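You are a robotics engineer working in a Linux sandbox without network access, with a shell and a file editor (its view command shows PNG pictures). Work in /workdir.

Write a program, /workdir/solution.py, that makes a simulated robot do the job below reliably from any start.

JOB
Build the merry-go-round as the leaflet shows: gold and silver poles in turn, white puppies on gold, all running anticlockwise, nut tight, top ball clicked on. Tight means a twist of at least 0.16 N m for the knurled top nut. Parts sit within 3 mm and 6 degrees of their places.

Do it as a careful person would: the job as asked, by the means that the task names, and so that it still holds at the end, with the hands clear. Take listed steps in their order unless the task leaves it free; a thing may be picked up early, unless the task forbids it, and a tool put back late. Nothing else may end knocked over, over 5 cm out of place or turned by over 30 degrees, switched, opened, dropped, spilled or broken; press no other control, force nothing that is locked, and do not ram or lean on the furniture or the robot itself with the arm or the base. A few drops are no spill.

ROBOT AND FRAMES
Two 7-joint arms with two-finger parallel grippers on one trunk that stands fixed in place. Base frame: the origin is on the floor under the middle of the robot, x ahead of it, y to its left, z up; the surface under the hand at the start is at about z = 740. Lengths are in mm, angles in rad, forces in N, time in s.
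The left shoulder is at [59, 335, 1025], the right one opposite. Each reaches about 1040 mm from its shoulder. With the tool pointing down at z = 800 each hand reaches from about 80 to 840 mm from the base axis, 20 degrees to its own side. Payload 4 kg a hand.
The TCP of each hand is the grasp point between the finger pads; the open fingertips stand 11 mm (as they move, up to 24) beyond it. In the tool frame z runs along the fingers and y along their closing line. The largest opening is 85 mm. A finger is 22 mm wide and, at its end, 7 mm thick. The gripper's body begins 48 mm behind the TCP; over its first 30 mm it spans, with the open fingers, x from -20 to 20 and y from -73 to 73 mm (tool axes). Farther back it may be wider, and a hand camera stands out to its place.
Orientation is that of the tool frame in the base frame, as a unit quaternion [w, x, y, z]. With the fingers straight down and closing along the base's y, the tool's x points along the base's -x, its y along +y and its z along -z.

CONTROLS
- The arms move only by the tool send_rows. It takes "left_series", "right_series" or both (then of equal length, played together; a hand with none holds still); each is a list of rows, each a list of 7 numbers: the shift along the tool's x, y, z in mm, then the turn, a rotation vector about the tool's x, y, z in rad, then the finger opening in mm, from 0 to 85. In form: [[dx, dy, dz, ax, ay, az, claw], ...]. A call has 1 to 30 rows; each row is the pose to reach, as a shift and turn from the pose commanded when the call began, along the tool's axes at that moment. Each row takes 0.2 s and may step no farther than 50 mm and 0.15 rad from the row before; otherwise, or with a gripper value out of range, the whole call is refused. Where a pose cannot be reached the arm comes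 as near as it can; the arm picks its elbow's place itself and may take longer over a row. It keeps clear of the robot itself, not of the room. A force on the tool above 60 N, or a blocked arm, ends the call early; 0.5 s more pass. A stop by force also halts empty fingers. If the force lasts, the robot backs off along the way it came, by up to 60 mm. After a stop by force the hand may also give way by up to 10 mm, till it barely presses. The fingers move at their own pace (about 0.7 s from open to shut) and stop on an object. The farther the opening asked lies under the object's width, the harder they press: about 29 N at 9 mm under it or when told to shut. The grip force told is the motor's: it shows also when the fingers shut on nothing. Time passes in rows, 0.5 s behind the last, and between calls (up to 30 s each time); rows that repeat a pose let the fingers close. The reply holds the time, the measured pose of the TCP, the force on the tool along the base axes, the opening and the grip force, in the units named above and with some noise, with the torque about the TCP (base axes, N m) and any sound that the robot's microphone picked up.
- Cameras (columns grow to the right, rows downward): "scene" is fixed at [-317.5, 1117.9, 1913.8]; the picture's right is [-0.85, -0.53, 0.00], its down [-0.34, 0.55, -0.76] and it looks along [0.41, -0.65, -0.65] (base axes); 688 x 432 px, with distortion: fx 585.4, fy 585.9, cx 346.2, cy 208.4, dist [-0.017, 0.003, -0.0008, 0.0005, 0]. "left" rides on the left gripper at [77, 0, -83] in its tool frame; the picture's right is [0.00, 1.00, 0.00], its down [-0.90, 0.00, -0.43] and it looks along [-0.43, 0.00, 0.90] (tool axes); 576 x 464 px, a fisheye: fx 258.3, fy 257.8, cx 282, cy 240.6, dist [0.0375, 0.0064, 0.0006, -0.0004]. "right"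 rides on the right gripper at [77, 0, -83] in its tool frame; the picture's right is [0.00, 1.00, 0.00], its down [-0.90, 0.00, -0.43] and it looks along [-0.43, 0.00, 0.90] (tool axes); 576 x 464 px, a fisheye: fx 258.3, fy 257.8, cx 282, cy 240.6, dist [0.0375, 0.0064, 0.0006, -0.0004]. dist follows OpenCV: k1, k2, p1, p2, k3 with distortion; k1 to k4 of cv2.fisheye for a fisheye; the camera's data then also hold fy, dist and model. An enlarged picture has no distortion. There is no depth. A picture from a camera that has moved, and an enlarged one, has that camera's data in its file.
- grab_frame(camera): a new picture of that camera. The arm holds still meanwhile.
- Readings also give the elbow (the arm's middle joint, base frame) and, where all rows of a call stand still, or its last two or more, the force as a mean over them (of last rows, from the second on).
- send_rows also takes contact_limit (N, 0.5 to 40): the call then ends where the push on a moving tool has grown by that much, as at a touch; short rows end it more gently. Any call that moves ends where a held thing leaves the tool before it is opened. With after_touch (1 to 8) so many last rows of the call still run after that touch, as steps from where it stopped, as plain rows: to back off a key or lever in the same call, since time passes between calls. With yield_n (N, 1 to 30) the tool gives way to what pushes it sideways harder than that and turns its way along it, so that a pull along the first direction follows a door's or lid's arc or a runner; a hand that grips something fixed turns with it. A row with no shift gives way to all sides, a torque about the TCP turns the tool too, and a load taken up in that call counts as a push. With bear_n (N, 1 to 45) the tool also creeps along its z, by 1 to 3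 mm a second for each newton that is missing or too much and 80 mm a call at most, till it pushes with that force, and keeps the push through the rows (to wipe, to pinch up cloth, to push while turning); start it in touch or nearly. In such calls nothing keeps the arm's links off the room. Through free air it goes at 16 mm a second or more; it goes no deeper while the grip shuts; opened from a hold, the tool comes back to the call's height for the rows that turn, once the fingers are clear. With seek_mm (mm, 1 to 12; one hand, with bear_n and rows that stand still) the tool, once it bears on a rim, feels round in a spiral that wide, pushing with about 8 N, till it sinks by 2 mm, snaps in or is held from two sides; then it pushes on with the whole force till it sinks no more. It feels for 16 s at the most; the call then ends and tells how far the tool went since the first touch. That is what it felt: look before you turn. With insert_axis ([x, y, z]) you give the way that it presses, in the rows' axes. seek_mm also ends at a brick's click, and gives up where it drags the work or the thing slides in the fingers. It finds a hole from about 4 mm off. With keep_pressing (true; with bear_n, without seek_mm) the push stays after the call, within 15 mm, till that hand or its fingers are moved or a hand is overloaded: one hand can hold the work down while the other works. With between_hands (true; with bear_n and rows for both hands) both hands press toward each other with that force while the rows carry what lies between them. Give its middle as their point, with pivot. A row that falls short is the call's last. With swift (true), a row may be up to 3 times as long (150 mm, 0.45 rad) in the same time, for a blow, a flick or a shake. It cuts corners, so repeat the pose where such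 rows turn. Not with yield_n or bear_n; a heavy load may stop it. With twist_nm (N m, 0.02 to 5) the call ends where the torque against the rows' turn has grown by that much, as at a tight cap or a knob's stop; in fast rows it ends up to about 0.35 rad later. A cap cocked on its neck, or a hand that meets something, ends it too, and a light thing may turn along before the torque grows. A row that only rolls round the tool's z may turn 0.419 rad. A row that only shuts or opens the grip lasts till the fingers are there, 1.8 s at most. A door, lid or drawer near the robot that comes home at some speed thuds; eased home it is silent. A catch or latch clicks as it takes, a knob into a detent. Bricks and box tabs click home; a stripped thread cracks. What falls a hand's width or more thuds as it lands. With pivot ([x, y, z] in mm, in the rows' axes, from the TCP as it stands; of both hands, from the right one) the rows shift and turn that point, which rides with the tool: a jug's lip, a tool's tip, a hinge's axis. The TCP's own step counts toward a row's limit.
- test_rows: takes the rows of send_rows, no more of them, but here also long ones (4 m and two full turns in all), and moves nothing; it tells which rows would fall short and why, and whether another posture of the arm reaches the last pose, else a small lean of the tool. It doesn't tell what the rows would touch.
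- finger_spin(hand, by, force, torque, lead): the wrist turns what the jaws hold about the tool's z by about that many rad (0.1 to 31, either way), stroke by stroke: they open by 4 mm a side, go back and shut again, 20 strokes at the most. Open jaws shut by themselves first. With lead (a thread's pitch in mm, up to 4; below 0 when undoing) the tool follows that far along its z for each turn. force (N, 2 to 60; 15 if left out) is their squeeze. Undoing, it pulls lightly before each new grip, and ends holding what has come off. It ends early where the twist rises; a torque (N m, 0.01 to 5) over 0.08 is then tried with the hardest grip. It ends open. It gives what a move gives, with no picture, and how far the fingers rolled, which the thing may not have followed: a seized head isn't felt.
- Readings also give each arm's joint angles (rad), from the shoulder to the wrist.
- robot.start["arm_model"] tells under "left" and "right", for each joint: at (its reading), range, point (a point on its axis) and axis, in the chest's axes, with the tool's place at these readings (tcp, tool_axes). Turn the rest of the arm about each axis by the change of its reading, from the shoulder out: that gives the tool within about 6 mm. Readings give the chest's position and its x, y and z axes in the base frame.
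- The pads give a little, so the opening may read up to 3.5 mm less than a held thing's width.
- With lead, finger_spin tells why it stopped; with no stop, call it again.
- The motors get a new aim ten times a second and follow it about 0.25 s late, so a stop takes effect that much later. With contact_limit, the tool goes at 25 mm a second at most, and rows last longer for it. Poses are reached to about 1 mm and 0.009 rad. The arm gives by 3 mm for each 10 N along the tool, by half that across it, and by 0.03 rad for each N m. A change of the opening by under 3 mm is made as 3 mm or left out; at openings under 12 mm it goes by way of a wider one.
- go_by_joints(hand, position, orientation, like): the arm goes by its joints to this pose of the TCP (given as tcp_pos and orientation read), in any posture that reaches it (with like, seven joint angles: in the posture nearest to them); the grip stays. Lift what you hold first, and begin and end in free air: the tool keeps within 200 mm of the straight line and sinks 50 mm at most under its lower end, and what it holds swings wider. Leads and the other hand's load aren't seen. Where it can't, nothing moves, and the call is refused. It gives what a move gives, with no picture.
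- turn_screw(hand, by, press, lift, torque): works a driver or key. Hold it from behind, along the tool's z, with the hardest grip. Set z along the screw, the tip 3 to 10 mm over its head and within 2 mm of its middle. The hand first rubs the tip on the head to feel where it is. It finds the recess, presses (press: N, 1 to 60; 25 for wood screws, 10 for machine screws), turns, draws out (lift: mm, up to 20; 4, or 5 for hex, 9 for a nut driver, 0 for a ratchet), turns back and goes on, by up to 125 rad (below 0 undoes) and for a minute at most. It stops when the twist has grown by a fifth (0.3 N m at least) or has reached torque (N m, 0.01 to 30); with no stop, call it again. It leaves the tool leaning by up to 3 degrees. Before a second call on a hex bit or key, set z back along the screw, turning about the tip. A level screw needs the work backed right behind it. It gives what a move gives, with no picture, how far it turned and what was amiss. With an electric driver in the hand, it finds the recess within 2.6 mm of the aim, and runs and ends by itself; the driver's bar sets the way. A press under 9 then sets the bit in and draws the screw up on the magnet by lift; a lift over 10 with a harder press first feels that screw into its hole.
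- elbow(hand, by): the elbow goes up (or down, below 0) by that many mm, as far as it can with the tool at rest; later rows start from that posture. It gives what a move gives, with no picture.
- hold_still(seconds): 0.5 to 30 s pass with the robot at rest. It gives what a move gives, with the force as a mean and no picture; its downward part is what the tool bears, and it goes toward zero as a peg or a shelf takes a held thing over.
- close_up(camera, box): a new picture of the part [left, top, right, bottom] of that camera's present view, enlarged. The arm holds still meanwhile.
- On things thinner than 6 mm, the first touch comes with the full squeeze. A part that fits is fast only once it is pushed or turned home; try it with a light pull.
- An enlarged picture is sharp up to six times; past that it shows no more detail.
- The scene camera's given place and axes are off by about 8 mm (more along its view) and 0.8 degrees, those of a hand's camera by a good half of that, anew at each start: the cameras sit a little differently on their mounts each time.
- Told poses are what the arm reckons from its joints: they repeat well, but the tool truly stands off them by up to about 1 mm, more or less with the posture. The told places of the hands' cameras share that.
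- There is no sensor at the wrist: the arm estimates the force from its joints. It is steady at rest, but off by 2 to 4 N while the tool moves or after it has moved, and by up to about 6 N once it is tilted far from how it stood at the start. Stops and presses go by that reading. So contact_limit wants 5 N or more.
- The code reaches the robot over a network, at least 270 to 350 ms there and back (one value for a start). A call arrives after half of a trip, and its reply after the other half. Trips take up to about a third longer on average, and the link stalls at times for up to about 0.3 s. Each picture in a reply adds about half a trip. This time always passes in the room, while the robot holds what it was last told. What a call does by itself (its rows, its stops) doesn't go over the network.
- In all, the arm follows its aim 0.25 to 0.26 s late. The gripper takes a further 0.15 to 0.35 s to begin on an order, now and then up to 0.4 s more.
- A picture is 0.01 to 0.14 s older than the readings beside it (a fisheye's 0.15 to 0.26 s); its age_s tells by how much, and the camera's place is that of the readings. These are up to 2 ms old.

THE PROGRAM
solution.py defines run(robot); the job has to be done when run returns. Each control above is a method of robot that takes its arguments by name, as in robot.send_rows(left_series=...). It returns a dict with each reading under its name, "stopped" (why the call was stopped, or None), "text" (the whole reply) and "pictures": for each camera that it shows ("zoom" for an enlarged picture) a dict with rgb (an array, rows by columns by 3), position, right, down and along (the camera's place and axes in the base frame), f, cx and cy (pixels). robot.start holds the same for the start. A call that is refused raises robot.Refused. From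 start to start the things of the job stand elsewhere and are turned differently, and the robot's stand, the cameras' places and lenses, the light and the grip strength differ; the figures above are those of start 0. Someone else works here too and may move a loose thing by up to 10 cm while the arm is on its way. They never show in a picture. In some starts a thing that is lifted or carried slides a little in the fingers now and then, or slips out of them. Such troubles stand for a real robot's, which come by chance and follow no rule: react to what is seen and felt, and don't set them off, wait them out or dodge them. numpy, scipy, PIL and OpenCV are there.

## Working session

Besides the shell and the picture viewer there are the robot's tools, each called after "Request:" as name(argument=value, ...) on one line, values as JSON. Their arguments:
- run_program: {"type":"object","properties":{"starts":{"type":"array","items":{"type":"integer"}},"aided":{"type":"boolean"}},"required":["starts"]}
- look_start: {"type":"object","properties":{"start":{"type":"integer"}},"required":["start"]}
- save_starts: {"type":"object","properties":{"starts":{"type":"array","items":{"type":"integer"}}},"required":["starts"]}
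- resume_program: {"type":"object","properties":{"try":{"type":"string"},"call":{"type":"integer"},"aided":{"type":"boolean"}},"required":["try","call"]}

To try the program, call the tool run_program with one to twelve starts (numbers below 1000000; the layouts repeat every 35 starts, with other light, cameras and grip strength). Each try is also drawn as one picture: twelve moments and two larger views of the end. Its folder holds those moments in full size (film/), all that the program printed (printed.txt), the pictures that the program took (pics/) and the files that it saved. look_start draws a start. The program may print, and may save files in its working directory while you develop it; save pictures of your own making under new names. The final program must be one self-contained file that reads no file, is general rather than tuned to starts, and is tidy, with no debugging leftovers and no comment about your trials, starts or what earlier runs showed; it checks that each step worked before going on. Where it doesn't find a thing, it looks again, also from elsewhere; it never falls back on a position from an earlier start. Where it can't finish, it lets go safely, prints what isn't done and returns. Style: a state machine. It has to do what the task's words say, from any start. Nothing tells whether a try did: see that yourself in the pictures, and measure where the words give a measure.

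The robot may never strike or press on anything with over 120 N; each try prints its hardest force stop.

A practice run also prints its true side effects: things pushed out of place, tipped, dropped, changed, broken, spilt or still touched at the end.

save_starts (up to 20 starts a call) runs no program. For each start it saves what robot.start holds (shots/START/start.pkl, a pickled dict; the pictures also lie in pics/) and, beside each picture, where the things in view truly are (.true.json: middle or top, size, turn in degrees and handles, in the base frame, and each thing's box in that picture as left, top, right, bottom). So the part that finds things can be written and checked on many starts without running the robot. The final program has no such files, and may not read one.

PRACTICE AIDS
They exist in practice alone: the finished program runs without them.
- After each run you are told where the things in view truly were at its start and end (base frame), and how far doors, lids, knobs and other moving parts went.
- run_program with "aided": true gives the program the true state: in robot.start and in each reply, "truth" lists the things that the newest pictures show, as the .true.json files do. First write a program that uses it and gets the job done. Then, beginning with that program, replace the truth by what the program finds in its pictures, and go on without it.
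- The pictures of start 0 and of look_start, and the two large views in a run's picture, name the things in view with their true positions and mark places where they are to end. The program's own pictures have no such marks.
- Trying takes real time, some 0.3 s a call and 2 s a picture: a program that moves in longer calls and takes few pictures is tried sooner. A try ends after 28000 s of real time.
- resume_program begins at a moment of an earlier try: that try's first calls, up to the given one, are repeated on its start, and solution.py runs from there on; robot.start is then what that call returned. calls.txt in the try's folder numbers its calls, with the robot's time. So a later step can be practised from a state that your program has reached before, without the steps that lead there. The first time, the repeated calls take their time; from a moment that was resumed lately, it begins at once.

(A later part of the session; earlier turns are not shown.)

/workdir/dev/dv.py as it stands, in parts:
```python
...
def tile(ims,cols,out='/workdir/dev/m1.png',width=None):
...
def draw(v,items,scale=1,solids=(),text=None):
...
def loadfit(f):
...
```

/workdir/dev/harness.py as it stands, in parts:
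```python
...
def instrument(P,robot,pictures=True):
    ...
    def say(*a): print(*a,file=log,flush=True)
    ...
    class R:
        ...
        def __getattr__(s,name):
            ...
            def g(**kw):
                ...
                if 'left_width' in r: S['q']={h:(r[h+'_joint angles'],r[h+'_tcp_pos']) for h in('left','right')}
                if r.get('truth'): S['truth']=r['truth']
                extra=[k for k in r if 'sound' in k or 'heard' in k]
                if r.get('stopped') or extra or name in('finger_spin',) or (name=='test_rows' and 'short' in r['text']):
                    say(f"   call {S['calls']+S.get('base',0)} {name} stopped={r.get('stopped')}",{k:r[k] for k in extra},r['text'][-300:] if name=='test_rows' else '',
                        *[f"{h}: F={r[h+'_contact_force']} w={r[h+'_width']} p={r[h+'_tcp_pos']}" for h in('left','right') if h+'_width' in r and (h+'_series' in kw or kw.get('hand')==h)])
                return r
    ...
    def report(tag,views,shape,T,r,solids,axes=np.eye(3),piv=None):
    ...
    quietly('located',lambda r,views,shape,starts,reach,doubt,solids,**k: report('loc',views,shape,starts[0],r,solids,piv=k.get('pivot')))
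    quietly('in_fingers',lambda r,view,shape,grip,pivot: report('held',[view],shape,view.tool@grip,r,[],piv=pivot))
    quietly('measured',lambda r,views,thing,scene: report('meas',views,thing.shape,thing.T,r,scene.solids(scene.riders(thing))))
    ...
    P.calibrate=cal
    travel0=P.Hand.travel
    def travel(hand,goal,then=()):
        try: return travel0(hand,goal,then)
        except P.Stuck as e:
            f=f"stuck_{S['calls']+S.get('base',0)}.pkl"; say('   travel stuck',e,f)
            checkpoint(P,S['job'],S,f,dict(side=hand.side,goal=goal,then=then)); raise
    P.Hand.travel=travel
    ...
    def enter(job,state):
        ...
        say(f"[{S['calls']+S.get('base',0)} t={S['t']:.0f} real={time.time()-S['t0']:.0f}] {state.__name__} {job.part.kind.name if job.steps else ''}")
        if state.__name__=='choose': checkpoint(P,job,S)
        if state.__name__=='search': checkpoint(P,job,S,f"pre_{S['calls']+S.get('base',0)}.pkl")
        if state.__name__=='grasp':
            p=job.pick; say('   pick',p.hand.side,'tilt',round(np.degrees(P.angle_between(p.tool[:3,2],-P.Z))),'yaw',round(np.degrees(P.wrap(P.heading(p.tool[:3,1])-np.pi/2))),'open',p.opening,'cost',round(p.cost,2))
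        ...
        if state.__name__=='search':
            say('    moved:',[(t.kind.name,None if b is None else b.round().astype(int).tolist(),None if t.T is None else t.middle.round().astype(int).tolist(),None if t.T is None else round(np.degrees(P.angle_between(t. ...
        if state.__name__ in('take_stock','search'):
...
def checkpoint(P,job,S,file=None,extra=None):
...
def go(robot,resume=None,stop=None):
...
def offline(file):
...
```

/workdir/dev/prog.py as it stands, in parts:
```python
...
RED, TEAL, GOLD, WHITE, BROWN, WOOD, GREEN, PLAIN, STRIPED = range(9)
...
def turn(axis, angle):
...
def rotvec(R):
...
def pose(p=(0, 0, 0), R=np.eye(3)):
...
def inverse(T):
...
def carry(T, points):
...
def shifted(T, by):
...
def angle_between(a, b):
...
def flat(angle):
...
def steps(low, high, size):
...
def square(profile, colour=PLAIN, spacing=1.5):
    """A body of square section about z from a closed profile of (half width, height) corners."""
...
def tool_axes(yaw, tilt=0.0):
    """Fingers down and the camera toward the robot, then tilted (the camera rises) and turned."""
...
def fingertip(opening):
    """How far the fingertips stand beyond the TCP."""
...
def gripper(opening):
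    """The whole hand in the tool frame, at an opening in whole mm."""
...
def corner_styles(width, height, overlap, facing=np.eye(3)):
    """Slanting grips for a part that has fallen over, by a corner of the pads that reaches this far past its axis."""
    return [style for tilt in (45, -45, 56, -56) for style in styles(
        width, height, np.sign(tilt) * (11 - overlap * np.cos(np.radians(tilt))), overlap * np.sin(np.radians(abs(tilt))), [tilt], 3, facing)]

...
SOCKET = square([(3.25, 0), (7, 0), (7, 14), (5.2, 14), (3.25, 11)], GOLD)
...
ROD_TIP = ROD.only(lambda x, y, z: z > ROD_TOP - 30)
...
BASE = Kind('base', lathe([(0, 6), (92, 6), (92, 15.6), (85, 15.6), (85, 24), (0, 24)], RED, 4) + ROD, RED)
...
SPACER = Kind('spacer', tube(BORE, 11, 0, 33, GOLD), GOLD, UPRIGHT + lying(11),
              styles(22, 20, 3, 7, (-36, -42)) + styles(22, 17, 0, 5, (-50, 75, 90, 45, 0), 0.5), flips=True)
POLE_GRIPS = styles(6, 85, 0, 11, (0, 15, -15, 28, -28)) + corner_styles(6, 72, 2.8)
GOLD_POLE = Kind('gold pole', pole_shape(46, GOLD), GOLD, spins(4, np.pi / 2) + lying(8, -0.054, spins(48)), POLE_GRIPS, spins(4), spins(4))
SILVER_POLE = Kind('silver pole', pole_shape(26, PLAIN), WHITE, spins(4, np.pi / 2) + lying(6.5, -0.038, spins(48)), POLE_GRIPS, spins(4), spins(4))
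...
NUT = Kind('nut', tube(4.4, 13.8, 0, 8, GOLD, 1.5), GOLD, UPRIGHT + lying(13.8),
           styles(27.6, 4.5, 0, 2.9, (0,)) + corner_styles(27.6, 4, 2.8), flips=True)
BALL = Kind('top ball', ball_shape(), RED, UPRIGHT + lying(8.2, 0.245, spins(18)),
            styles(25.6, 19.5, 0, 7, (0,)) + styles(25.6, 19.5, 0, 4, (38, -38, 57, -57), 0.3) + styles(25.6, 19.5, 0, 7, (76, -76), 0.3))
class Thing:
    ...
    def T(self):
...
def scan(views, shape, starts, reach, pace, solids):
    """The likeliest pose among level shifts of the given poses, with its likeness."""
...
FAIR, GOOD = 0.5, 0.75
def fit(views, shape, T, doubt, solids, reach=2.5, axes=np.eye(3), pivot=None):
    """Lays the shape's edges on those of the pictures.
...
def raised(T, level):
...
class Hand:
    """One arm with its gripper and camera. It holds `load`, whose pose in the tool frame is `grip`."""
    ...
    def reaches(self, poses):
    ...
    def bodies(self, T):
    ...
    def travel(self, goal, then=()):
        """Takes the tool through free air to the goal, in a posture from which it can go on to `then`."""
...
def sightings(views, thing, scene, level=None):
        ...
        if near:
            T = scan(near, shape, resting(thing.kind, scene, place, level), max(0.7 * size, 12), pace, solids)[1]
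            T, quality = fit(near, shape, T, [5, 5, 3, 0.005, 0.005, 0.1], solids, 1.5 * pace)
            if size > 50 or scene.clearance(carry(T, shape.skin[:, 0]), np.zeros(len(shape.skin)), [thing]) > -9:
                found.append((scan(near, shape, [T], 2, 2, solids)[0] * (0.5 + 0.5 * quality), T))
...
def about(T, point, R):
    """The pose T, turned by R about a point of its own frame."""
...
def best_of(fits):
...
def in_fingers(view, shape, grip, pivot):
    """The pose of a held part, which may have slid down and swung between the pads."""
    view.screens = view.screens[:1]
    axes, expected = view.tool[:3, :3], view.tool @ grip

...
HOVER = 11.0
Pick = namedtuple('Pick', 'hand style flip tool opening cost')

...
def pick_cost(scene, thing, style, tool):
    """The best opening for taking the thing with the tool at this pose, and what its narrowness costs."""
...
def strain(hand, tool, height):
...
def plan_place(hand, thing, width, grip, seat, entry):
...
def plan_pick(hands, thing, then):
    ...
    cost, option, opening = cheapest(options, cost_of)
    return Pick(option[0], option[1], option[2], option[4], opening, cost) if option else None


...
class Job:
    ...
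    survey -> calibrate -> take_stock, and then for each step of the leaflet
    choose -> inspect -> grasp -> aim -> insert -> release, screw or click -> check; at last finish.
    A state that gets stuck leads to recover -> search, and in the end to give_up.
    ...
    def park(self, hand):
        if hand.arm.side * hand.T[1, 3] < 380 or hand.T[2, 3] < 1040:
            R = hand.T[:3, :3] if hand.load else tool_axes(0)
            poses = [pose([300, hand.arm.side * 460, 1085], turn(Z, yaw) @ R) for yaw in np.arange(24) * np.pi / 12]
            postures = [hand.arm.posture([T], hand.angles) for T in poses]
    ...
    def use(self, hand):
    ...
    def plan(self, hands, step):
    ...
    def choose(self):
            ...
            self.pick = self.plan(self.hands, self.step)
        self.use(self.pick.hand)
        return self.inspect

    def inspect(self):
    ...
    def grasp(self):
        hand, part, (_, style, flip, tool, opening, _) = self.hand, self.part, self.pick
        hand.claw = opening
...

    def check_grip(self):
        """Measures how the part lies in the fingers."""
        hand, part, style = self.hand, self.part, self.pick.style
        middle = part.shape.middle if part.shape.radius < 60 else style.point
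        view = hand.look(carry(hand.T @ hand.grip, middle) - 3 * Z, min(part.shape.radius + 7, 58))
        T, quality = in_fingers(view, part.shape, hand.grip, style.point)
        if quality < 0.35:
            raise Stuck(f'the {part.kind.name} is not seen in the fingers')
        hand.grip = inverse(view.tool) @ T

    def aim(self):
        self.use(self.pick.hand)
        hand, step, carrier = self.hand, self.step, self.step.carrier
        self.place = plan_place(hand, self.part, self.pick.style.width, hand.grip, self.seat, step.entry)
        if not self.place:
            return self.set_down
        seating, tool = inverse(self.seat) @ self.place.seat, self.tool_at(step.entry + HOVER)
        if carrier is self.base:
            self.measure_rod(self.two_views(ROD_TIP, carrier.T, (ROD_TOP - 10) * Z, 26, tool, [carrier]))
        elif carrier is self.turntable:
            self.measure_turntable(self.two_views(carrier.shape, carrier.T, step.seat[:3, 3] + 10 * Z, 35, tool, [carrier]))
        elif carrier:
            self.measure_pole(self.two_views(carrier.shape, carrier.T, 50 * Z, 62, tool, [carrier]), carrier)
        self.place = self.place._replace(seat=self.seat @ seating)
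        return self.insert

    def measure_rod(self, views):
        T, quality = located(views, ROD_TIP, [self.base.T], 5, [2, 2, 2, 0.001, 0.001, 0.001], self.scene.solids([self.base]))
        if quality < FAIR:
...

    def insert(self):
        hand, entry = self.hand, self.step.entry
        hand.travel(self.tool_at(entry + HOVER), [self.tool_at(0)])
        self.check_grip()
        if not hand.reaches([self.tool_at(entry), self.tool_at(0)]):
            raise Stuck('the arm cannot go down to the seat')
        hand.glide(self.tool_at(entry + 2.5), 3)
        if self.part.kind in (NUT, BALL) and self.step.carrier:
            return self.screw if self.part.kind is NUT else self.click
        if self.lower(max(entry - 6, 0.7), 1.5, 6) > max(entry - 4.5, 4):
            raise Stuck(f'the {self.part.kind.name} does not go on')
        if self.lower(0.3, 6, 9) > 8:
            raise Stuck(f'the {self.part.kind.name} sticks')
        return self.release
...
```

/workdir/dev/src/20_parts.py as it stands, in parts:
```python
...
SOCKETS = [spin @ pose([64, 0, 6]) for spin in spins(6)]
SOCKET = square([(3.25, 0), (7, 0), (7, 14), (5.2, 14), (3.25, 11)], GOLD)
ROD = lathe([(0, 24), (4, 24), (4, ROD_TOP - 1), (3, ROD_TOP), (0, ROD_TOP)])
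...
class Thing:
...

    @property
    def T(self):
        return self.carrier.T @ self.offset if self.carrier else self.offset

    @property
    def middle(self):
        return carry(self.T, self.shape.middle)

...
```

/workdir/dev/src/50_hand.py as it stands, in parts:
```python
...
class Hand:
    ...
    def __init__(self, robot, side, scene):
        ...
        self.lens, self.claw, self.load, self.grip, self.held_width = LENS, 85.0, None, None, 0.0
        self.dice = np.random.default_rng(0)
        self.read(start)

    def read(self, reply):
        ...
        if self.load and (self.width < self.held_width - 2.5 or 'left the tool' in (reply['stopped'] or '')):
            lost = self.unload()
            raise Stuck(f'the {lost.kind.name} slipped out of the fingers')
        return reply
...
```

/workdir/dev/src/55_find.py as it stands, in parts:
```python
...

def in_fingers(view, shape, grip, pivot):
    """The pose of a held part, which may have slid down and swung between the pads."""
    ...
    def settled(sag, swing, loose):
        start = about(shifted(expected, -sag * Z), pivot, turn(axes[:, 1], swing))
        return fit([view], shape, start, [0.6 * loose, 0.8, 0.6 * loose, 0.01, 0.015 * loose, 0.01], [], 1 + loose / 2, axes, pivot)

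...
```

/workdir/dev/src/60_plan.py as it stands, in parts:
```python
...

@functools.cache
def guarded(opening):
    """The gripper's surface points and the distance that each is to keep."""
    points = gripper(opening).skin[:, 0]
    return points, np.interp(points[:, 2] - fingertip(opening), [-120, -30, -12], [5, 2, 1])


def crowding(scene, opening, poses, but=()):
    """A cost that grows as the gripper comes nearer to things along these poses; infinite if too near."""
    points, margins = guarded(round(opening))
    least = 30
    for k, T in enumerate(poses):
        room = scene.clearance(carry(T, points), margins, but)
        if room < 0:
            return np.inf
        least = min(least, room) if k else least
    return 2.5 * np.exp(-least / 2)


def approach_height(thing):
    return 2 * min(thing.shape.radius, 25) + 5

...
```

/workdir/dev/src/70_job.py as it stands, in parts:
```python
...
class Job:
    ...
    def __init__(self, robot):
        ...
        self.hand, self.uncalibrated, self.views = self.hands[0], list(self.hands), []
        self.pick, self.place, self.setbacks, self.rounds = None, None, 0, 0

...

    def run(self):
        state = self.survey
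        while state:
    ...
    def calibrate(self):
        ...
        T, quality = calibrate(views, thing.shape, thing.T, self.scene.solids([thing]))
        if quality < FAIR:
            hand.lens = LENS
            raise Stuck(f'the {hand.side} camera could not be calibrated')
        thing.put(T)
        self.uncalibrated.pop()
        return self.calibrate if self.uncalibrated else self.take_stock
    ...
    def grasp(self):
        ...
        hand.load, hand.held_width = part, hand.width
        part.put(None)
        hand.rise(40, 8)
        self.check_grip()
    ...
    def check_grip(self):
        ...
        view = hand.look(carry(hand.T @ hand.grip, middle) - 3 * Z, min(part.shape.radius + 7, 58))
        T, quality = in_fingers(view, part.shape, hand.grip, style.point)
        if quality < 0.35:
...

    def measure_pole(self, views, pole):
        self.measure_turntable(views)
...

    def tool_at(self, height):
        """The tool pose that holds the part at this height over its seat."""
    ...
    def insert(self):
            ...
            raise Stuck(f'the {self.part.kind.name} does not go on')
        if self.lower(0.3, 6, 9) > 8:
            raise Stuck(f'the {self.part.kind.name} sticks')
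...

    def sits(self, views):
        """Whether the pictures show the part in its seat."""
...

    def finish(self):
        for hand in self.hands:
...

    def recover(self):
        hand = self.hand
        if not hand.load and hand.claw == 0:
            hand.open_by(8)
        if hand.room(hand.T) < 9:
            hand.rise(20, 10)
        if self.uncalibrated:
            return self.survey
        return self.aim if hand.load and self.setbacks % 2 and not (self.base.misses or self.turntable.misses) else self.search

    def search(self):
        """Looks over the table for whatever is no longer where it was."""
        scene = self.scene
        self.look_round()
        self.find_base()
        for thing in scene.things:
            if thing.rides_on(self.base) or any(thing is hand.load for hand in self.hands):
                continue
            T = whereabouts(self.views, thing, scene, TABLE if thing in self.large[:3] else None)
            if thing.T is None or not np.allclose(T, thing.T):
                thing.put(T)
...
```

View /workdir/dev/m1.png

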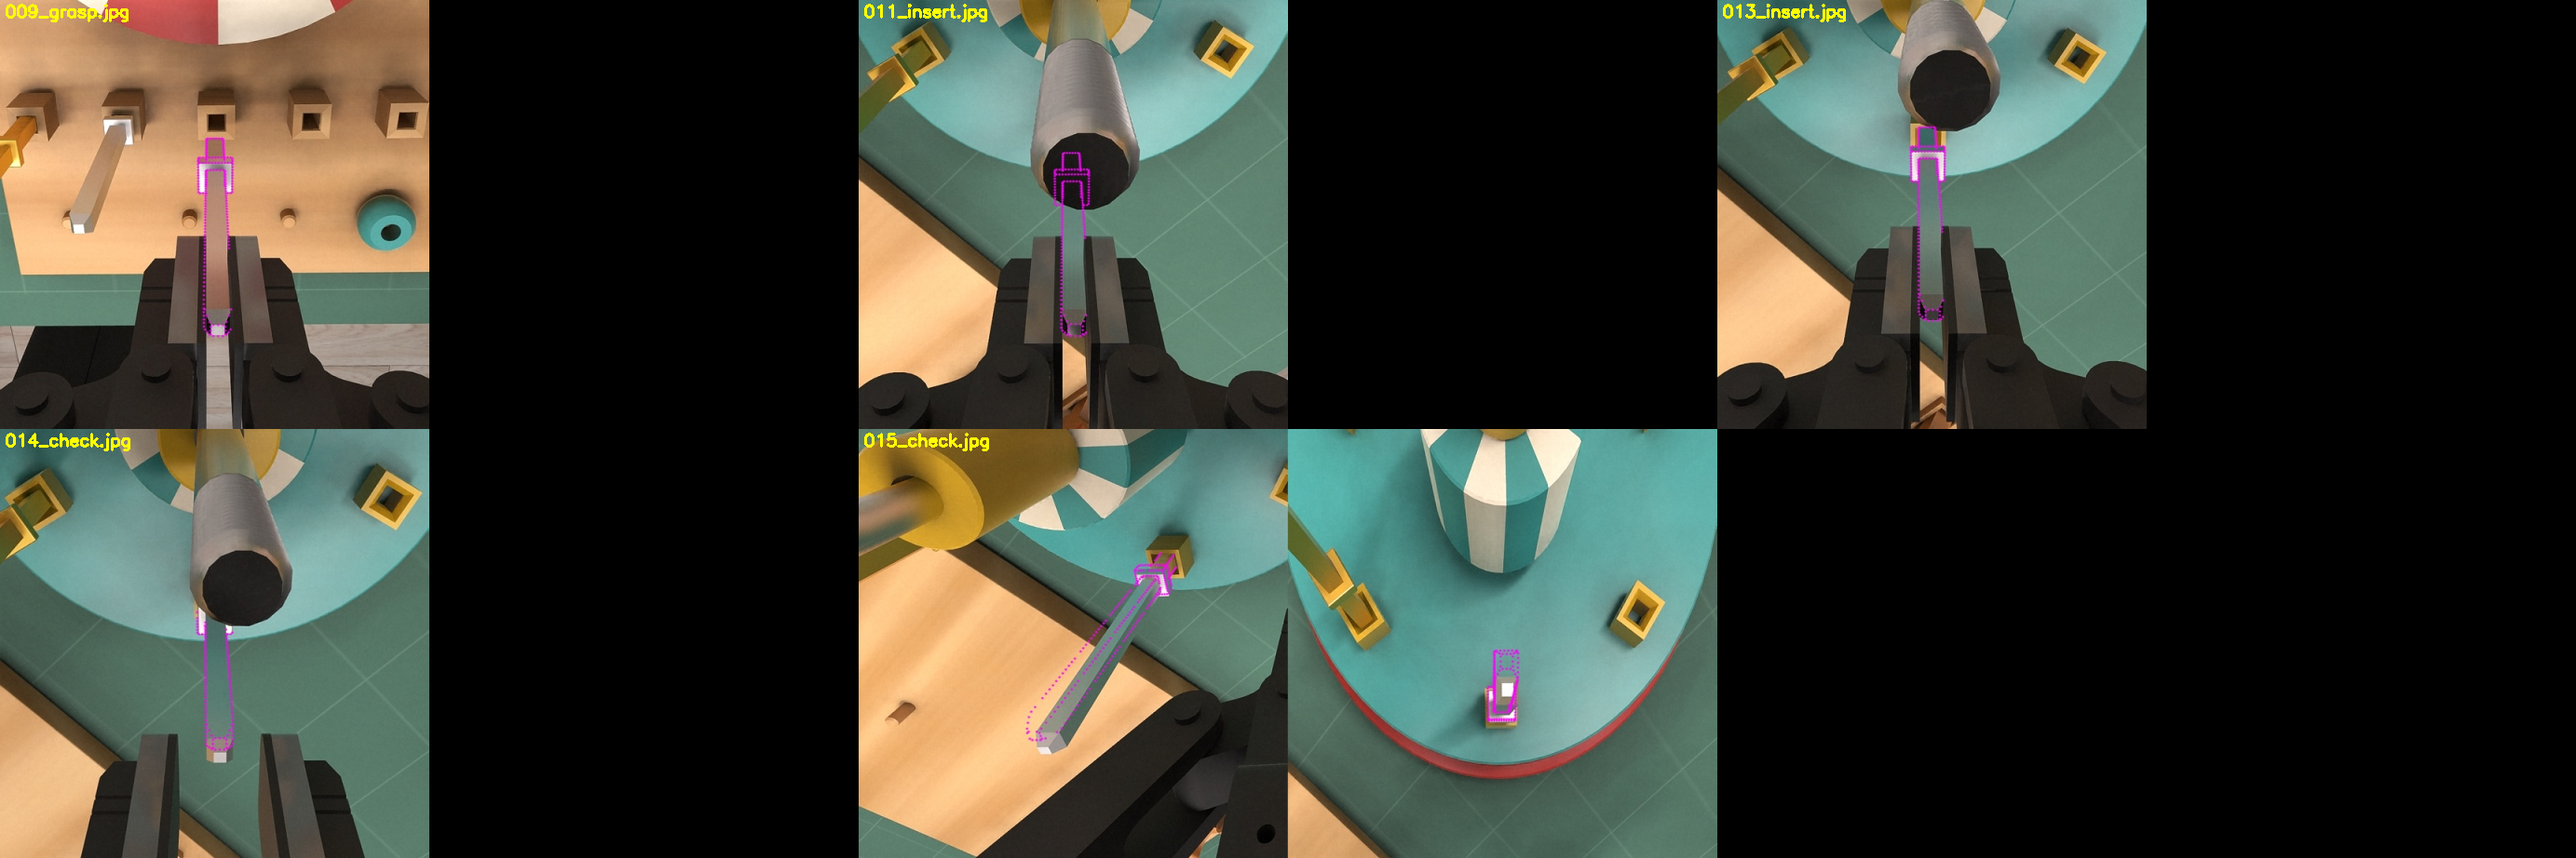

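```bash
cd /workdir/dev; cat > t8.py <<'E'
from dv import *
ims=[]
for n in ('015','016'):
    V,d=loadfit(f'../runs/015_start7/fits/{n}.pkl'); T=d['T']; sh=SILVER_POLE.shape
    solids=[(SOCKET,T),(SPACER.shape,pose([595,51.5,844])),(BASE.shape,pose([595,51.5,740]))]
    S=[about(T,7*Z,turn(flat(a),l)) for a in np.arange(8)*np.pi/4 for l in (0.03,0.06,0.09)]
    r=best_of(fit(V,sh,s,[1,1,2,0.05,0.05,0.05],solids,2,pivot=7*Z) for s in S)
    print(n,r.quality,(inverse(T)@r.T)[:3,3].round(2),np.degrees(rotvec(T[:3,:3].T@r.T[:3,:3])).round(2),carry(r.T,48*Z).round(1))
    ims+=[draw(v,[(sh,r.T)],1,solids) for v in V]
tile(ims,2)
E
python3 t8.py; sed -n '/^\[281/,/^\[314/p' ../runs/015_start7/log.txt | cut -c1-200; sed -n '/^\[403/,$p' ../runs/015_start7/log.txt | cut -c1-200
```

```text
015 0.9645669291338582 [-0.05 -0.38  0.93] [ 0.17 -3.45 -0.15] [546.   96.6 826.7]
016 0.946360153256705 [0.67 0.47 1.38] [ 0.11 -3.51  0.32] [547.1  96.8 827.2]
[281 t=0 real=0] choose gold pole
[281 t=0 real=0] inspect gold pole
   meas#1 q=0.96 at [ 471.7 -208.7  805.7] d=[-1.7 -1.3  1. ] rot=[   0.4   -0.  -179.4] lean=0.3
[289 t=574 real=13] grasp gold pole
   pick right tilt 28 yaw 91 open 20 cost 2.13
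   fit#2 q=0.94 at [ 472.2 -208.8  805.7] d=[ 0.5 -0.  -0. ] rot=[0. 0. 0.] lean=0.2
   held#3 q=0.98 at [ 471.2 -208.6  882.5] d=[-0.9 -0.1 -0. ] rot=[-0.  -0.1 -0. ] lean=0.4
[297 t=587 real=25] aim gold pole
   loc#4 q=0.95 at [595.   51.9 784.4] d=[ 0.1  0.1 -0.2] rot=[-0.  -0.2 -0.2] lean=0.2
[304 t=597 real=40] insert gold pole
   held#5 q=0.99 at [609.8 114.  887.3] d=[-0.1 -0.   0. ] rot=[0.2 0.  0. ] lean=0.6
[311 t=609 real=55] release gold pole
[313 t=612 real=60] check gold pole
   fit#6 q=0.96 at [610.7 113.3 825.2] d=[ 0.  -0.5 -0. ] rot=[ 0.1 -0.1 -0.4] lean=0.3
[314 t=612 real=61] choose silver pole
[403 t=752 real=204] choose silver pole
[405 t=758 real=207] inspect silver pole
   meas#16 q=0.93 at [547.1  96.7 827.8] d=[-1.4  1.7  1.9] rot=[-2.5 -2.7  1.1] lean=3.8
[411 t=766 real=213] grasp silver pole
   pick left tilt 4 yaw 138 open 20 cost 0.47
   fit#17 q=0.99 at [546.9  96.6 827.8] d=[-0.1 -0.1  0. ] rot=[-0.  0. -0.] lean=3.8
   call 418 send_rows stopped=stopped in row 5 (left hand): the held thing left the tool; the commanded pose is now the measured one {}  left: F=[1.4, 1.0, -0.4] w=0.0 p=[544.2, 99.0, 918.3]
  !! grasp: the silver pole slipped out of the fingers
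[418 t=781 real=225] recover silver pole
[420 t=784 real=229] search silver pole
    moved: [('white puppy', [468, 388, 777], [416, 310, 777], 0), ('brown puppy', [416, 388, 777], [416, 232, 777], 0), ('brown puppy', [416, 232, 777], [468, 310, 777], 0), ('white puppy', [416, 310,
[451 t=837 real=268] choose silver pole
[451 t=837 real=268] inspect silver pole
   meas#18 q=0.63 at [542.5  84.7 796.7] d=[ -4.2 -11.9 -70.8] rot=[ 9.5 -8.5 42.7] lean=14.3
[457 t=850 real=278] grasp silver pole
   pick left tilt 9 yaw 89 open 20 cost 1.51
   fit#19 q=0.57 at [542.5  84.7 796.7] d=[-0. -0. -0.] rot=[0. 0. 0.] lean=14.3
  !! grasp: the fingers closed to 0.0 mm on the silver pole
```

View /workdir/dev/m1.png

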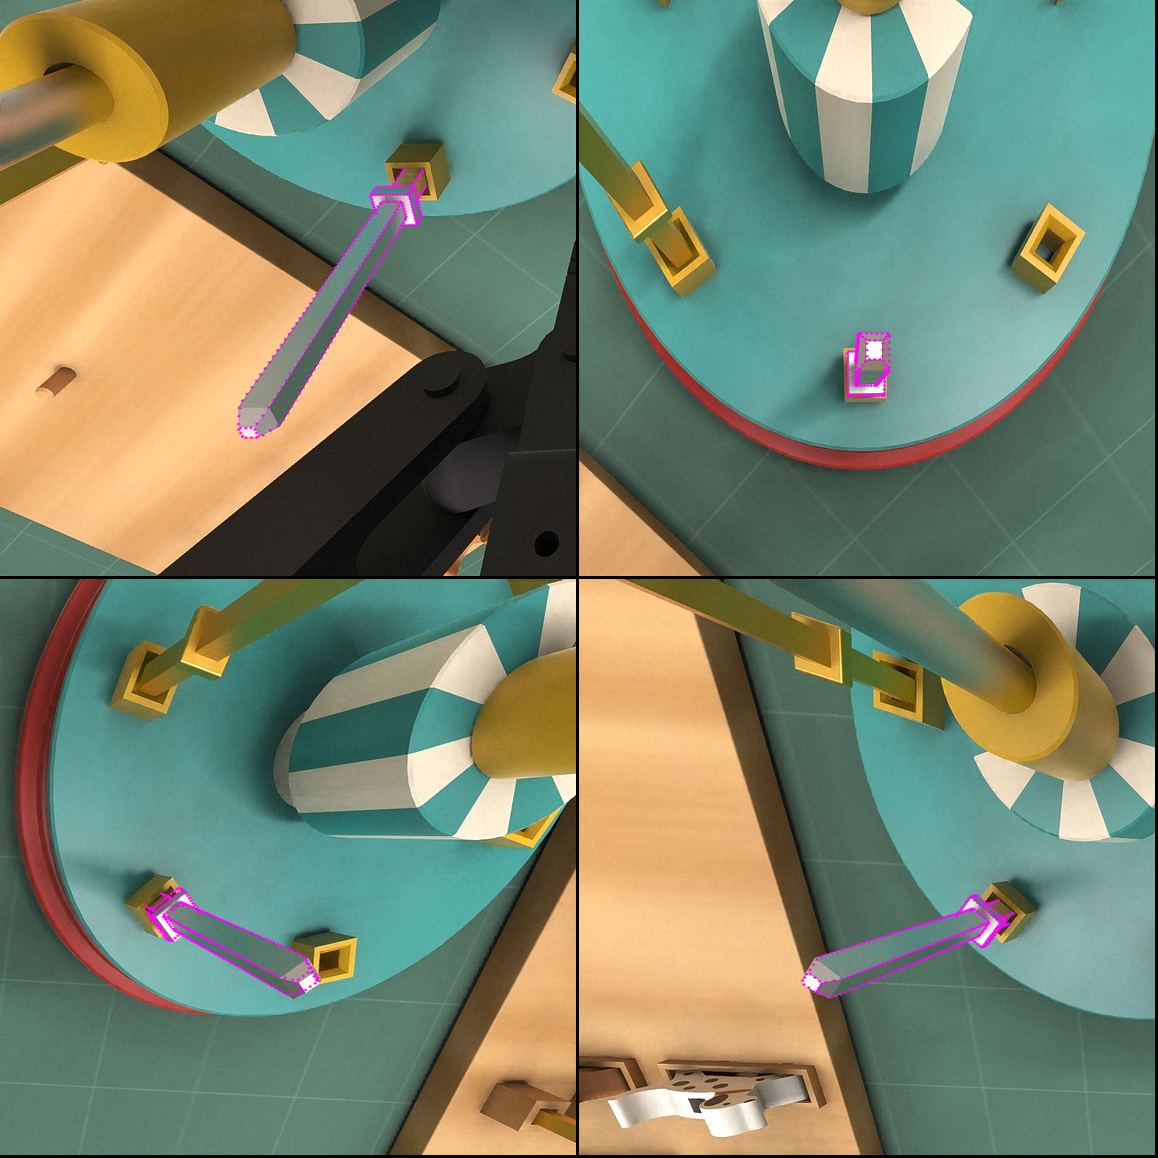

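```bash
cd /workdir/dev; python3 - <<'E'
p='src/60_plan.py'; s=open(p).read()
old=s[s.index("@functools.cache\ndef guarded"):s.index("def approach_height")]
new='''@functools.cache
def guarded(opening):
    """The surface points of the fingers and of the rest of the hand, with the distance that each is to keep."""
    points = gripper(opening).skin[:, 0]
    behind = fingertip(opening) - points[:, 2]
    margins = np.interp(behind, [12, 30, 120], [1, 2, 6])
    return [(points[part], margins[part]) for part in (behind < 40, behind >= 40)]


def crowding(scene, opening, poses, but=()):
    """A cost that grows as the gripper comes nearer to things along these poses; infinite if too near."""
    rooms = []
    for T in poses:
        rooms.append([scene.clearance(carry(T, points), margins, but) for points, margins in guarded(round(opening))])
        if min(rooms[-1]) < 0:
            return np.inf
    fingers, body = np.transpose(rooms)
    return 2.5 * np.exp(-fingers[1:].min(initial=30) / 2) + 2 * np.exp(-body.min() / 5)


'''
s=s.replace(old,new); open(p,'w').write(s)

p='src/55_find.py'; s=open(p).read()
s=s.replace("def in_fingers(view, shape, grip, pivot):","def in_fingers(view, shape, grip, pivot, solids):").replace("0.015 * loose, 0.01], [], 1 + loose / 2","0.015 * loose, 0.01], solids, 1 + loose / 2")
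s=s.replace('''def in_fingers(''','''def leanings(upright):
    """Poses that a pole may have within the play of its socket, the upright one first."""
    return [upright] + [about(upright, 5 * Z, turn(upright[:3, :3] @ [a, b, 0], 0.03))
                        for a, b in itertools.product(range(-2, 3), repeat=2) if a or b]


def in_fingers(''')
open(p,'w').write(s)

p='src/20_parts.py'; s=open(p).read()
s=s.replace("SOCKET = square([(3.25, 0), (7, 0), (7, 14), (5.2, 14), (3.25, 11)], GOLD)","SOCKET = square([(3.35, 0), (7, 0), (7, 14), (5.2, 14), (3.35, 11)], GOLD)")
open(p,'w').write(s)

p='src/70_job.py'; s=open(p).read()
s=s.replace("in_fingers(view, part.shape, hand.grip, style.point)","in_fingers(view, part.shape, hand.grip, style.point, self.scene.solids())")
s=s.replace('''        if quality < FAIR:
            raise self.missed(part)
        part.shift_to(T)
        part.misses.clear()
''','''        if quality < self.demand:
            raise self.missed(part)
        part.shift_to(T)
        part.misses.clear()
        if self.step.carrier and self.is_seated(T):
            return self.done
''')
s=s.replace('''    def run(self):
''','''    @property
    def demand(self):
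        """The quality that a fit must have; it is eased as long as a step keeps failing."""
        return max(FAIR, GOOD - 0.05 * self.setbacks)

    def run(self):
''')
s=s.replace('''        part.put(None)
        hand.rise(40, 8)''','''        self.origin = part.T, part.carrier
        part.put(None)
        hand.rise(40, 8)''')
s=s.replace("self.pick, self.place, self.setbacks, self.rounds = None, None, 0, 0","self.pick, self.place, self.origin, self.setbacks, self.rounds = None, None, None, 0, 0")
s=s.replace('''        if quality < FAIR:
            raise self.missed(self.base)''','''        if quality < self.demand:
            raise self.missed(self.base)''')
s=s.replace('''        if quality < FAIR:
            raise self.missed(table)''','''        if quality < self.demand - 0.1:
            raise self.missed(table)''')
old=s[s.index("    def measure_pole("):s.index("    def tool_at(")]
new='''    def socket(self, pole):
        return self.turntable.T @ SOCKETS[self.poles.index(pole)]

    def measure_pole(self, views, pole):
        self.measure_turntable(views)
        T, quality = located(views, pole.shape, leanings(self.socket(pole)), 0, [0.4, 0.4, 0.7, 0.04, 0.04, 0.003],
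                             self.scene.solids([pole]), pivot=5 * Z)
        if quality < self.demand:
            raise Stuck(f'the {pole.kind.name} does not stand in its socket')
        pole.shift_to(T)

'''
s=s.replace(old,new)
s=s.replace('''        if self.lower(0.3, 6, 9) > 8:''','''        if self.step.carrier in self.poles:
            self.step.carrier.shift_to(self.socket(self.step.carrier))
            self.place = self.place._replace(seat=self.seat)
        if self.lower(0.3, 6, 9) > 8:''')
old=s[s.index("    def sits("):s.index("    def finish(")]
new='''    def is_seated(self, T):
        """Whether the part is in its seat when it has this pose."""
        kind, seat = self.part.kind, self.seat
        off = carry(T, kind.shape.middle) - carry(seat, kind.shape.middle)
        errors = [inverse(seat @ spin) @ T @ flip for spin in kind.seatings for flip in kind.flips]
        return (np.linalg.norm(off[:2]) < 7 and abs(off[2]) < 2.5
                and any(error[2, 2] > np.cos(0.11) and error[0, 0] > np.cos(0.2) for error in errors))

    def sits(self, views):
        """Whether the pictures show the part in its seat, or leaning with its pole."""
        part, starts, play, pivot = self.part, [self.part.T], 0.01, None
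        for pole in {part, part.carrier} & set(self.poles):
            offset = inverse(self.socket(pole)) @ part.T
            starts, play, pivot = [T @ offset for T in leanings(self.socket(pole))], 0.04, carry(inverse(offset), 5 * Z)
        T, quality = located(views, part.shape, starts, 0, [0.6, 0.6, 5, play, play, 0.05], self.scene.solids([part]), pivot=pivot)
        return quality > self.demand - 0.1 and self.is_seated(T)

    def check(self):
        hand, part = self.hand, self.part
        radius = part.shape.radius + 8
        seated = (self.sits([hand.look(part.middle, radius)])
                  or self.sits(self.two_views(part.shape, part.T, part.shape.middle, radius, hand.T, [part])))
        part.put(part.T)
        if not seated:
            raise Stuck(f'the {part.kind.name} is not in its place')
        if part is self.ring:
            self.measure_rod([hand.look(carry(self.base.T, (ROD_TOP - 10) * Z), 26)])
        return self.done

    def done(self):
        self.part.put(self.part.T, self.step.carrier)
        self.steps.pop(0)
        self.setbacks = 0
        return self.choose

'''
s=s.replace(old,new)
old=s[s.index("    def recover("):s.index("    def search(")]
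new='''    def recover(self):
        hand, part = self.hand, self.part
        if not hand.load and hand.claw == 0:
            hand.open_by(8)
        if hand.room(hand.T) < 9:
            hand.rise(20, 10)
        if self.uncalibrated:
            return self.survey
        if hand.load:
            return self.aim if self.setbacks % 2 and not (self.base.misses or self.turntable.misses) else self.search
        if hand.lost:
            hand.lost = False
            for T, carrier in (self.origin, (self.seat, None)):
                if np.linalg.norm((part.middle - carry(T, part.shape.middle))[:2]) < 12:
                    part.put(T, carrier)
                    return self.choose
            part.put(resting(part.kind, self.scene, part.middle)[0])
        return self.search

'''
s=s.replace(old,new)
open(p,'w').write(s)

p='src/50_hand.py'; s=open(p).read()
s=s.replace('''            lost = self.unload()
            raise Stuck(f'the {lost.kind.name} slipped out of the fingers')''','''            self.lost = True
            raise Stuck(f'the {self.unload().kind.name} slipped out of the fingers')''')
s=s.replace("        self.dice = np.random.default_rng(0)\n","        self.lost, self.dice = False, np.random.default_rng(0)\n")
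open(p,'w').write(s)
p='harness.py'; s=open(p).read()
s=s.replace("lambda r,view,shape,grip,pivot: report('held',[view],shape,view.tool@grip,r,[],piv=pivot)","lambda r,view,shape,grip,pivot,solids: report('held',[view],shape,view.tool@grip,r,solids,piv=pivot)")
open(p,'w').write(s)
E
python3 build.py; cat > ../solution.py <<'E'
import sys; sys.path.insert(0,'/workdir/dev')
import harness
def run(robot): harness.go(robot,resume='/workdir/runs/015_start7/ck_314.pkl',stop=lambda job,state: len(job.steps)<=2 or job.setbacks>3)
E
```

```text
(no output)
```

Request:
resume_program(try="015_start7", call=314)

```text
start 7: the program ran to its end; ended at 929 s after 170 calls; force stops 0; side effects: none; picture: runs/016_start7/film.png
truly, at the start (base frame, mm): round red base middle [596.0, 51.0, 847.0], turned -168.0 degrees; white bearing ring middle [419.0, -204.0, 762.0], turned -90.0 degrees; teal turntable middle [593.0, 310.0, 772.0], turned -90.0 degrees; gold pole middle [473.0, -95.0, 806.0], turned -90.0 degrees; white wooden puppy middle [467.0, 387.0, 777.0], turned -90.0 degrees; silver pole middle [473.0, -133.0, 806.0], turned -90.0 degrees; brown wooden puppy middle [467.0, 309.0, 777.0], turned -90.0 degrees; gold pole middle [473.0, -209.0, 806.0], turned -90.0 degrees; white wooden puppy middle [467.0, 231.0, 777.0], turned -90.0 degrees; silver pole middle [473.0, -171.0, 806.0], turned -90.0 degrees; brown wooden puppy middle [415.0, 387.0, 777.0], turned -90.0 degrees; gold pole middle [473.0, -247.0, 806.0], turned -90.0 degrees; white wooden puppy middle [415.0, 309.0, 777.0], turned -90.0 degrees; silver pole middle [473.0, -285.0, 806.0], turned -90.0 degrees; brown wooden puppy middle [415.0, 231.0, 777.0], turned -90.0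 degrees; striped drum middle [419.0, -102.0, 780.0], turned -90.0 degrees
truly, at the end (base frame, mm): round red base middle [596.0, 51.0, 847.0], turned -168.0 degrees; teal turntable middle [596.0, 51.0, 786.0], turned -164.0 degrees; gold pole middle [535.0, 33.0, 827.0], turned -74.0 degrees; white wooden puppy middle [467.0, 387.0, 777.0], turned -90.0 degrees; silver pole middle [717.0, -69.0, 745.0], turned 68.0 degrees; brown wooden puppy middle [467.0, 309.0, 777.0], turned -90.0 degrees; gold pole middle [614.0, 112.0, 827.0], turned -14.0 degrees; white wooden puppy middle [467.0, 231.0, 777.0], turned -90.0 degrees; silver pole middle [554.0, 96.0, 827.0], turned -44.0 degrees; brown wooden puppy middle [415.0, 387.0, 777.0], turned -90.0 degrees; gold pole middle [642.0, 6.0, 827.0], turned -44.0 degrees; white wooden puppy middle [415.0, 309.0, 777.0], turned -90.0 degrees; silver pole middle [660.0, 69.0, 827.0], turned -74.0 degrees; brown wooden puppy middle [415.0, 231.0, 777.0], turned -90.0 degrees; striped drum middle [596.0, 51.0, 822.0], turned -72.0 degrees; yellow column middle [596.0, 51.0, 860.0], turned 54.0 degrees
aim: the silver pole slipped out of the fingers
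choose: the silver pole cannot be gripped
choose: the silver pole cannot be gripped
choose: the silver pole cannot be gripped
left 11 t 928.7 real 296
```

```bash
cd /workdir/dev; python3 sl.py ../runs/016_start7
```

```text
===== ../runs/016_start7

[314 0s] silver pole: m1:.96/2.5 (R t0 y90) f2:.93 h3:.95 l4:.97/1.2 h5:.98 l6:.99/0.9
[346 661s] gold pole: m7:.95/2.0 (R t15 y180) f8:.98 h9:.93 l10:.79/1.0 h11:.95 l12:.98
[377 705s] silver pole: m13:.97/2.0 (R t15 y90) f14:.96 h15:.94 {392 LOST z904.7}
    travel stuck the silver pole slipped out of the fingers stuck_392.pkl
   
    !! aim: the silver pole slipped out of the fingers
    <recover@392> <search@394>
    moved: [('silver pole', [679, -93, 806], [718, -67, 745], 92), ('brown puppy', [416, 388, 777], [416, 232, 777], 0), ('white puppy', [468, 232, 777], [416, 310, 777], 0), ('brown puppy', [416, 232, 777], [416, 388, 777], 0), ('white puppy', [416, 310, 777], [468, 232, 777], 0)]
   
[428 796s] silver pole:
    !! choose: the silver pole cannot be gripped
    <recover@428> <search@428>
    moved: [('white puppy', [468, 388, 777], [416, 310, 777], 0), ('white puppy', [416, 310, 777], [468, 232, 777], 0), ('white puppy', [468, 232, 777], [468, 388, 777], 0)]
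   
[460 882s] silver pole:
    !! choose: the silver pole cannot be gripped
    <recover@460> <search@460>
    moved: [('white puppy', [416, 310, 777], [468, 388, 777], 0), ('brown puppy', [416, 232, 777], [416, 388, 777], 0), ('white puppy', [468, 232, 777], [416, 310, 777], 0), ('brown puppy', [416, 388, 777], [416, 232, 777], 0), ('white puppy', [468, 388, 777], [468, 232, 777], 0)]
   
[484 929s] silver pole:
    !! choose: the silver pole cannot be gripped
   
```

```bash
cd /workdir/dev; python3 - <<'E'
p='src/60_plan.py'; s=open(p).read()
s=s.replace("margins = np.interp(behind, [12, 30, 120], [1, 2, 6])","margins = np.interp(behind, [0, 4, 12, 30, 120], [-0.7, 1, 1, 2, 6])")
s=s.replace("Pick = namedtuple('Pick', 'hand style flip tool opening cost')","Pick = namedtuple('Pick', 'hand style flip grip tool opening cost')")
s=s.replace("""    return Pick(option[0], option[1], option[2], option[4], opening, cost) if option else None
""","""    if not option:
        return None
    hand, style, flip, side, tool = option
    return Pick(hand, style, flip, style.grip @ inverse(side), tool, opening, cost)
""")
open(p,'w').write(s)

p='src/20_parts.py'; s=open(p).read()
s=s.replace("for tilt in (45, -45, 56, -56) for style","for tilt in (45, -45, 57, -57, 70, -70) for style")
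s=s.replace("corner_styles(6, 72, 2.8)","corner_styles(6, 64, 2.6)")
open(p,'w').write(s)

p='src/55_find.py'; s=open(p).read()
s=s.replace('''            if size > 50 or scene.clearance(''','''            T = raised(T, start[2, 3])
            if size > 50 or scene.clearance(''')
s=s.replace('''            T = scan(near, shape, resting(thing.kind, scene, place, level), max(0.7 * size, 12), pace, solids)[1]
            T, quality = fit(near, shape, T, [5''','''            start = scan(near, shape, resting(thing.kind, scene, place, level), max(0.7 * size, 12), pace, solids)[1]
            T, quality = fit(near, shape, start, [5''')
s=s.replace("    view.screens = view.screens[:1]\n    axes, expected","    axes, expected")
open(p,'w').write(s)

p='src/70_job.py'; s=open(p).read()
s=s.replace("choose -> inspect -> grasp -> aim -> insert","choose -> aim -> inspect -> grasp -> insert")
s=s.replace("        self.use(self.pick.hand)\n        return self.inspect\n","        return self.aim\n")
s=s.replace("(_, style, flip, tool, opening, _)","(_, style, flip, _, tool, opening, _)")
s=s.replace('''        hand.rise(40, 8)
        self.check_grip()
        return self.aim
''','''        hand.rise(40, 10)
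        return self.insert
''')
old=s[s.index("    def check_grip("):s.index("    def measure_rod(")]
new='''    def check_grip(self):
        """Measures how the part lies in the fingers, and gives the picture that shows it."""
        hand, part, style = self.hand, self.part, self.pick.style
        middle = part.shape.middle if part.shape.radius < 60 else style.point
        view = hand.look(carry(hand.T @ hand.grip, middle) - 6 * Z, min(part.shape.radius + 10, 60))
        view.screens = view.screens[:1]
        T, quality = in_fingers(view, part.shape, hand.grip, style.point, self.scene.solids())
        if quality < 0.35:
            raise Stuck(f'the {part.kind.name} is not seen in the fingers')
        hand.grip = inverse(view.tool) @ T
        view.screens = hand.bodies(view.tool)
        return view

    def aim(self):
        self.use(self.pick.hand)
        hand, step, carrier = self.hand, self.step, self.step.carrier
        grip = hand.grip if hand.load else self.pick.grip
        place = plan_place(hand, self.part, self.pick.style.width, grip, self.seat, step.entry)
        tool = shifted(place.seat @ inverse(grip), Z * (step.entry + HOVER)) if place else hand.T
        if carrier is self.base:
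            self.measure_rod(self.two_views(ROD_TIP, carrier.T, (ROD_TOP - 10) * Z, 26, tool, [carrier]))
        elif carrier is self.turntable:
            self.measure_turntable(self.two_views(carrier.shape, carrier.T, step.seat[:3, 3] + 10 * Z, 35, tool, [carrier]))
        elif carrier:
            self.measure_pole(self.two_views(carrier.shape, carrier.T, 50 * Z, 62, tool, [carrier]), carrier)
        return self.insert if hand.load else self.inspect

'''
s=s.replace(old,new)
old=s[s.index("    def insert("):s.index("        if not hand.reaches([self.tool_at(entry)")]
new='''    def insert(self):
        hand, (part, carrier, _, entry) = self.hand, self.step
        self.place = plan_place(hand, part, self.pick.style.width, hand.grip, self.seat, entry)
        if not self.place:
            return self.set_down
        hand.travel(self.tool_at(entry + HOVER), [self.tool_at(0)])
        view = self.check_grip()
        if carrier:
            target = ROD_TIP if carrier is self.base else carrier.shape
            if 0 < fit([view], target, carrier.T, [1, 1, 1, 0.005, 0.005, 0.01], self.scene.solids([carrier])).quality < 0.35:
                raise self.missed(carrier)
'''
s=s.replace(old,new)
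s=s.replace("        if self.part.kind in (NUT, BALL) and self.step.carrier:\n            return self.screw if self.part.kind is NUT else self.click","        if part.kind in (NUT, BALL) and carrier:\n            return self.screw if part.kind is NUT else self.click")
s=s.replace("raise Stuck(f'the {self.part.kind.name} does not go on')","raise Stuck(f'the {part.kind.name} does not go on')").replace("raise Stuck(f'the {self.part.kind.name} sticks')","raise Stuck(f'the {part.kind.name} sticks')")
s=s.replace('''        if self.step.carrier in self.poles:
            self.step.carrier.shift_to(self.socket(self.step.carrier))''','''        if carrier in self.poles:
            carrier.shift_to(self.socket(carrier))''')
s=s.replace('''        if hand.arm.side * hand.T[1, 3] < 380 or hand.T[2, 3] < 1040:
            R = hand.T[:3, :3] if hand.load else tool_axes(0)
            poses = [pose([300, hand.arm.side * 460, 1085], turn(Z, yaw) @ R) for yaw in np.arange(24) * np.pi / 12]''','''        if hand.arm.side * hand.T[1, 3] < 380 or hand.T[2, 3] < 980:
            x, z, R = (450, 1000, hand.T[:3, :3]) if hand.load else (300, 1085, tool_axes(0))
            poses = [pose([x, hand.arm.side * 460, z], turn(Z, yaw) @ R) for yaw in np.arange(24) * np.pi / 12]''')
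open(p,'w').write(s)

p='harness.py'; s=open(p).read()
s=s.replace("        if state.__name__=='choose': checkpoint(P,job,S)\n","""        if state.__name__=='choose':
            checkpoint(P,job,S); leans(job)
""")
s=s.replace("    travel0=P.Hand.travel\n","""    def leans(job):
        T=S.get('known',{}); tt=T.get('teal turntable')
        if not tt or not job.turntable.carrier: return
        out=[]
        for t in T.get('poles',[]):
            c=np.array(t['centre'][:2])-tt['centre'][:2]
            if abs(np.linalg.norm(c)-64)<9 and abs(t['centre'][2]-827)<4: out.append((t['name'][0],round(np.degrees(np.arctan2(c[1],c[0]))),t['tilt']))
        if out: say('   truth leans',out,'table',tt['yaw'],tt['tilt'])
    travel0=P.Hand.travel
""")
s=s.replace("                if r.get('truth'): S['truth']=r['truth']\n","""                if r.get('truth'):
                    S['truth']=r['truth']; th=r['truth']['things'] if isinstance(r['truth'],dict) else r['truth']; K=S.setdefault('known',{})
                    for t in th: K[t['name']]=t
                    K['poles']=[t for t in th if 'pole' in t['name']]
""")
s=s.replace("        except P.Stuck as e:\n            f=f","        except P.Stuck as e:\n            if 'slipped' in str(e): raise\n            f=f")
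s=s.replace("t.middle.round().astype(int).tolist(),None if t.T is None else round(np.degrees(P.angle_between(t.T[:3,2],P.Z)))) for t,b in zip(job.scene.things,before) if (b is None)!=(t.T is None) or b is not None and np.linalg.norm(b-t.middle)>0.5])","t.middle.round().astype(int).tolist(),None if t.T is None else round(np.degrees(P.angle_between(t.T[:3,2],P.Z)))) for t,b in zip(job.scene.things,before) if (b is None)!=(t.T is None) or b is not None and not any(o is not None and u.kind is t.kind and np.linalg.norm(o-t.middle)<0.5 for u,o in zip(job.scene.things,before))])")
open(p,'w').write(s)
E
python3 build.py; cat > t9.py <<'E'
import harness,sys,time
from prog import *
job,e=harness.offline(sys.argv[1]); print(job.part.T.round(2)); job.part.put(raised(job.part.T,746.5))
t=time.time(); p=job.plan(job.hands,job.step); print(time.time()-t)
if p: print(p.hand.side,p.tool.round(2),p.cost)
else: print(job.detour().seat.round(2),time.time()-t)
E
python3 t9.py ../runs/016_start7/ck_428.pkl
```

```text
[[-1.0000e-02 -9.2000e-01  3.8000e-01  6.9968e+02]
 [-4.0000e-02  3.8000e-01  9.2000e-01 -1.1127e+02]
 [-1.0000e+00 -0.0000e+00 -4.0000e-02  7.4641e+02]
 [ 0.0000e+00  0.0000e+00  0.0000e+00  1.0000e+00]]
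0.0018658638000488281Traceback (most recent call last):
  File "/workdir/dev/t9.py", line 6, in <module>
    else: print(job.detour().seat.round(2),time.time()-t)
                ~~~~~~~~~~^^
  File "/workdir/dev/prog.py", line 1561, in detour
    raise Stuck(f'the {part.kind.name} cannot be gripped')
prog.Stuck: the silver pole cannot be gripped
```

```bash
cd /workdir/dev; cat > t9.py <<'E'
import harness,sys,time
from prog import *
np.set_printoptions(suppress=True)
job,e=harness.offline(sys.argv[1]); th=job.part; job.part.put(raised(job.part.T,746.5))
for hand, style, flip, side in itertools.product(job.hands, th.kind.grips, th.kind.flips, th.kind.sides):
    tool = th.T @ flip @ side @ inverse(style.grip)
    if tool[2,2]<-0.45: 
        w=tool[:3,3]-hand.arm.hand*tool[:3,2]
        print(hand.side,tool[:3,2].round(2),tool[:3,3].round(),strain(hand,tool,55),pick_cost(job.scene,th,style,tool),np.linalg.norm(w-hand.arm.shoulder).round(),hand.arm.upper+hand.arm.lower)
E
python3 t9.py ../runs/016_start7/ck_428.pkl
```

```text
left [-0.28 -0.68 -0.68] [728. -43. 766.] inf (inf, None) 773.0 735.232447304159
left [-0.28 -0.68 -0.68] [728. -43. 766.] inf (inf, None) 773.0 735.232447304159
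left [-0.22 -0.53 -0.82] [726. -48. 768.] inf (inf, None) 764.0 735.232447304159
left [-0.22 -0.53 -0.82] [726. -48. 768.] inf (inf, None) 764.0 735.232447304159
left [-0.14 -0.35 -0.93] [724. -53. 768.] inf (inf, None) 761.0 735.232447304159
left [-0.14 -0.35 -0.93] [724. -53. 768.] inf (inf, None) 761.0 735.232447304159
right [-0.28 -0.68 -0.68] [728. -43. 766.] inf (inf, None) 908.0 735.1936261003348
right [-0.28 -0.68 -0.68] [728. -43. 766.] inf (inf, None) 908.0 735.1936261003348
right [-0.22 -0.53 -0.82] [726. -48. 768.] inf (inf, None) 862.0 735.1936261003348
right [-0.22 -0.53 -0.82] [726. -48. 768.] inf (inf, None) 862.0 735.1936261003348
right [-0.14 -0.35 -0.93] [724. -53. 768.] inf (inf, None) 809.0 735.1936261003348
right [-0.14 -0.35 -0.93] [724. -53. 768.] inf (inf, None) 809.0 735.1936261003348
```

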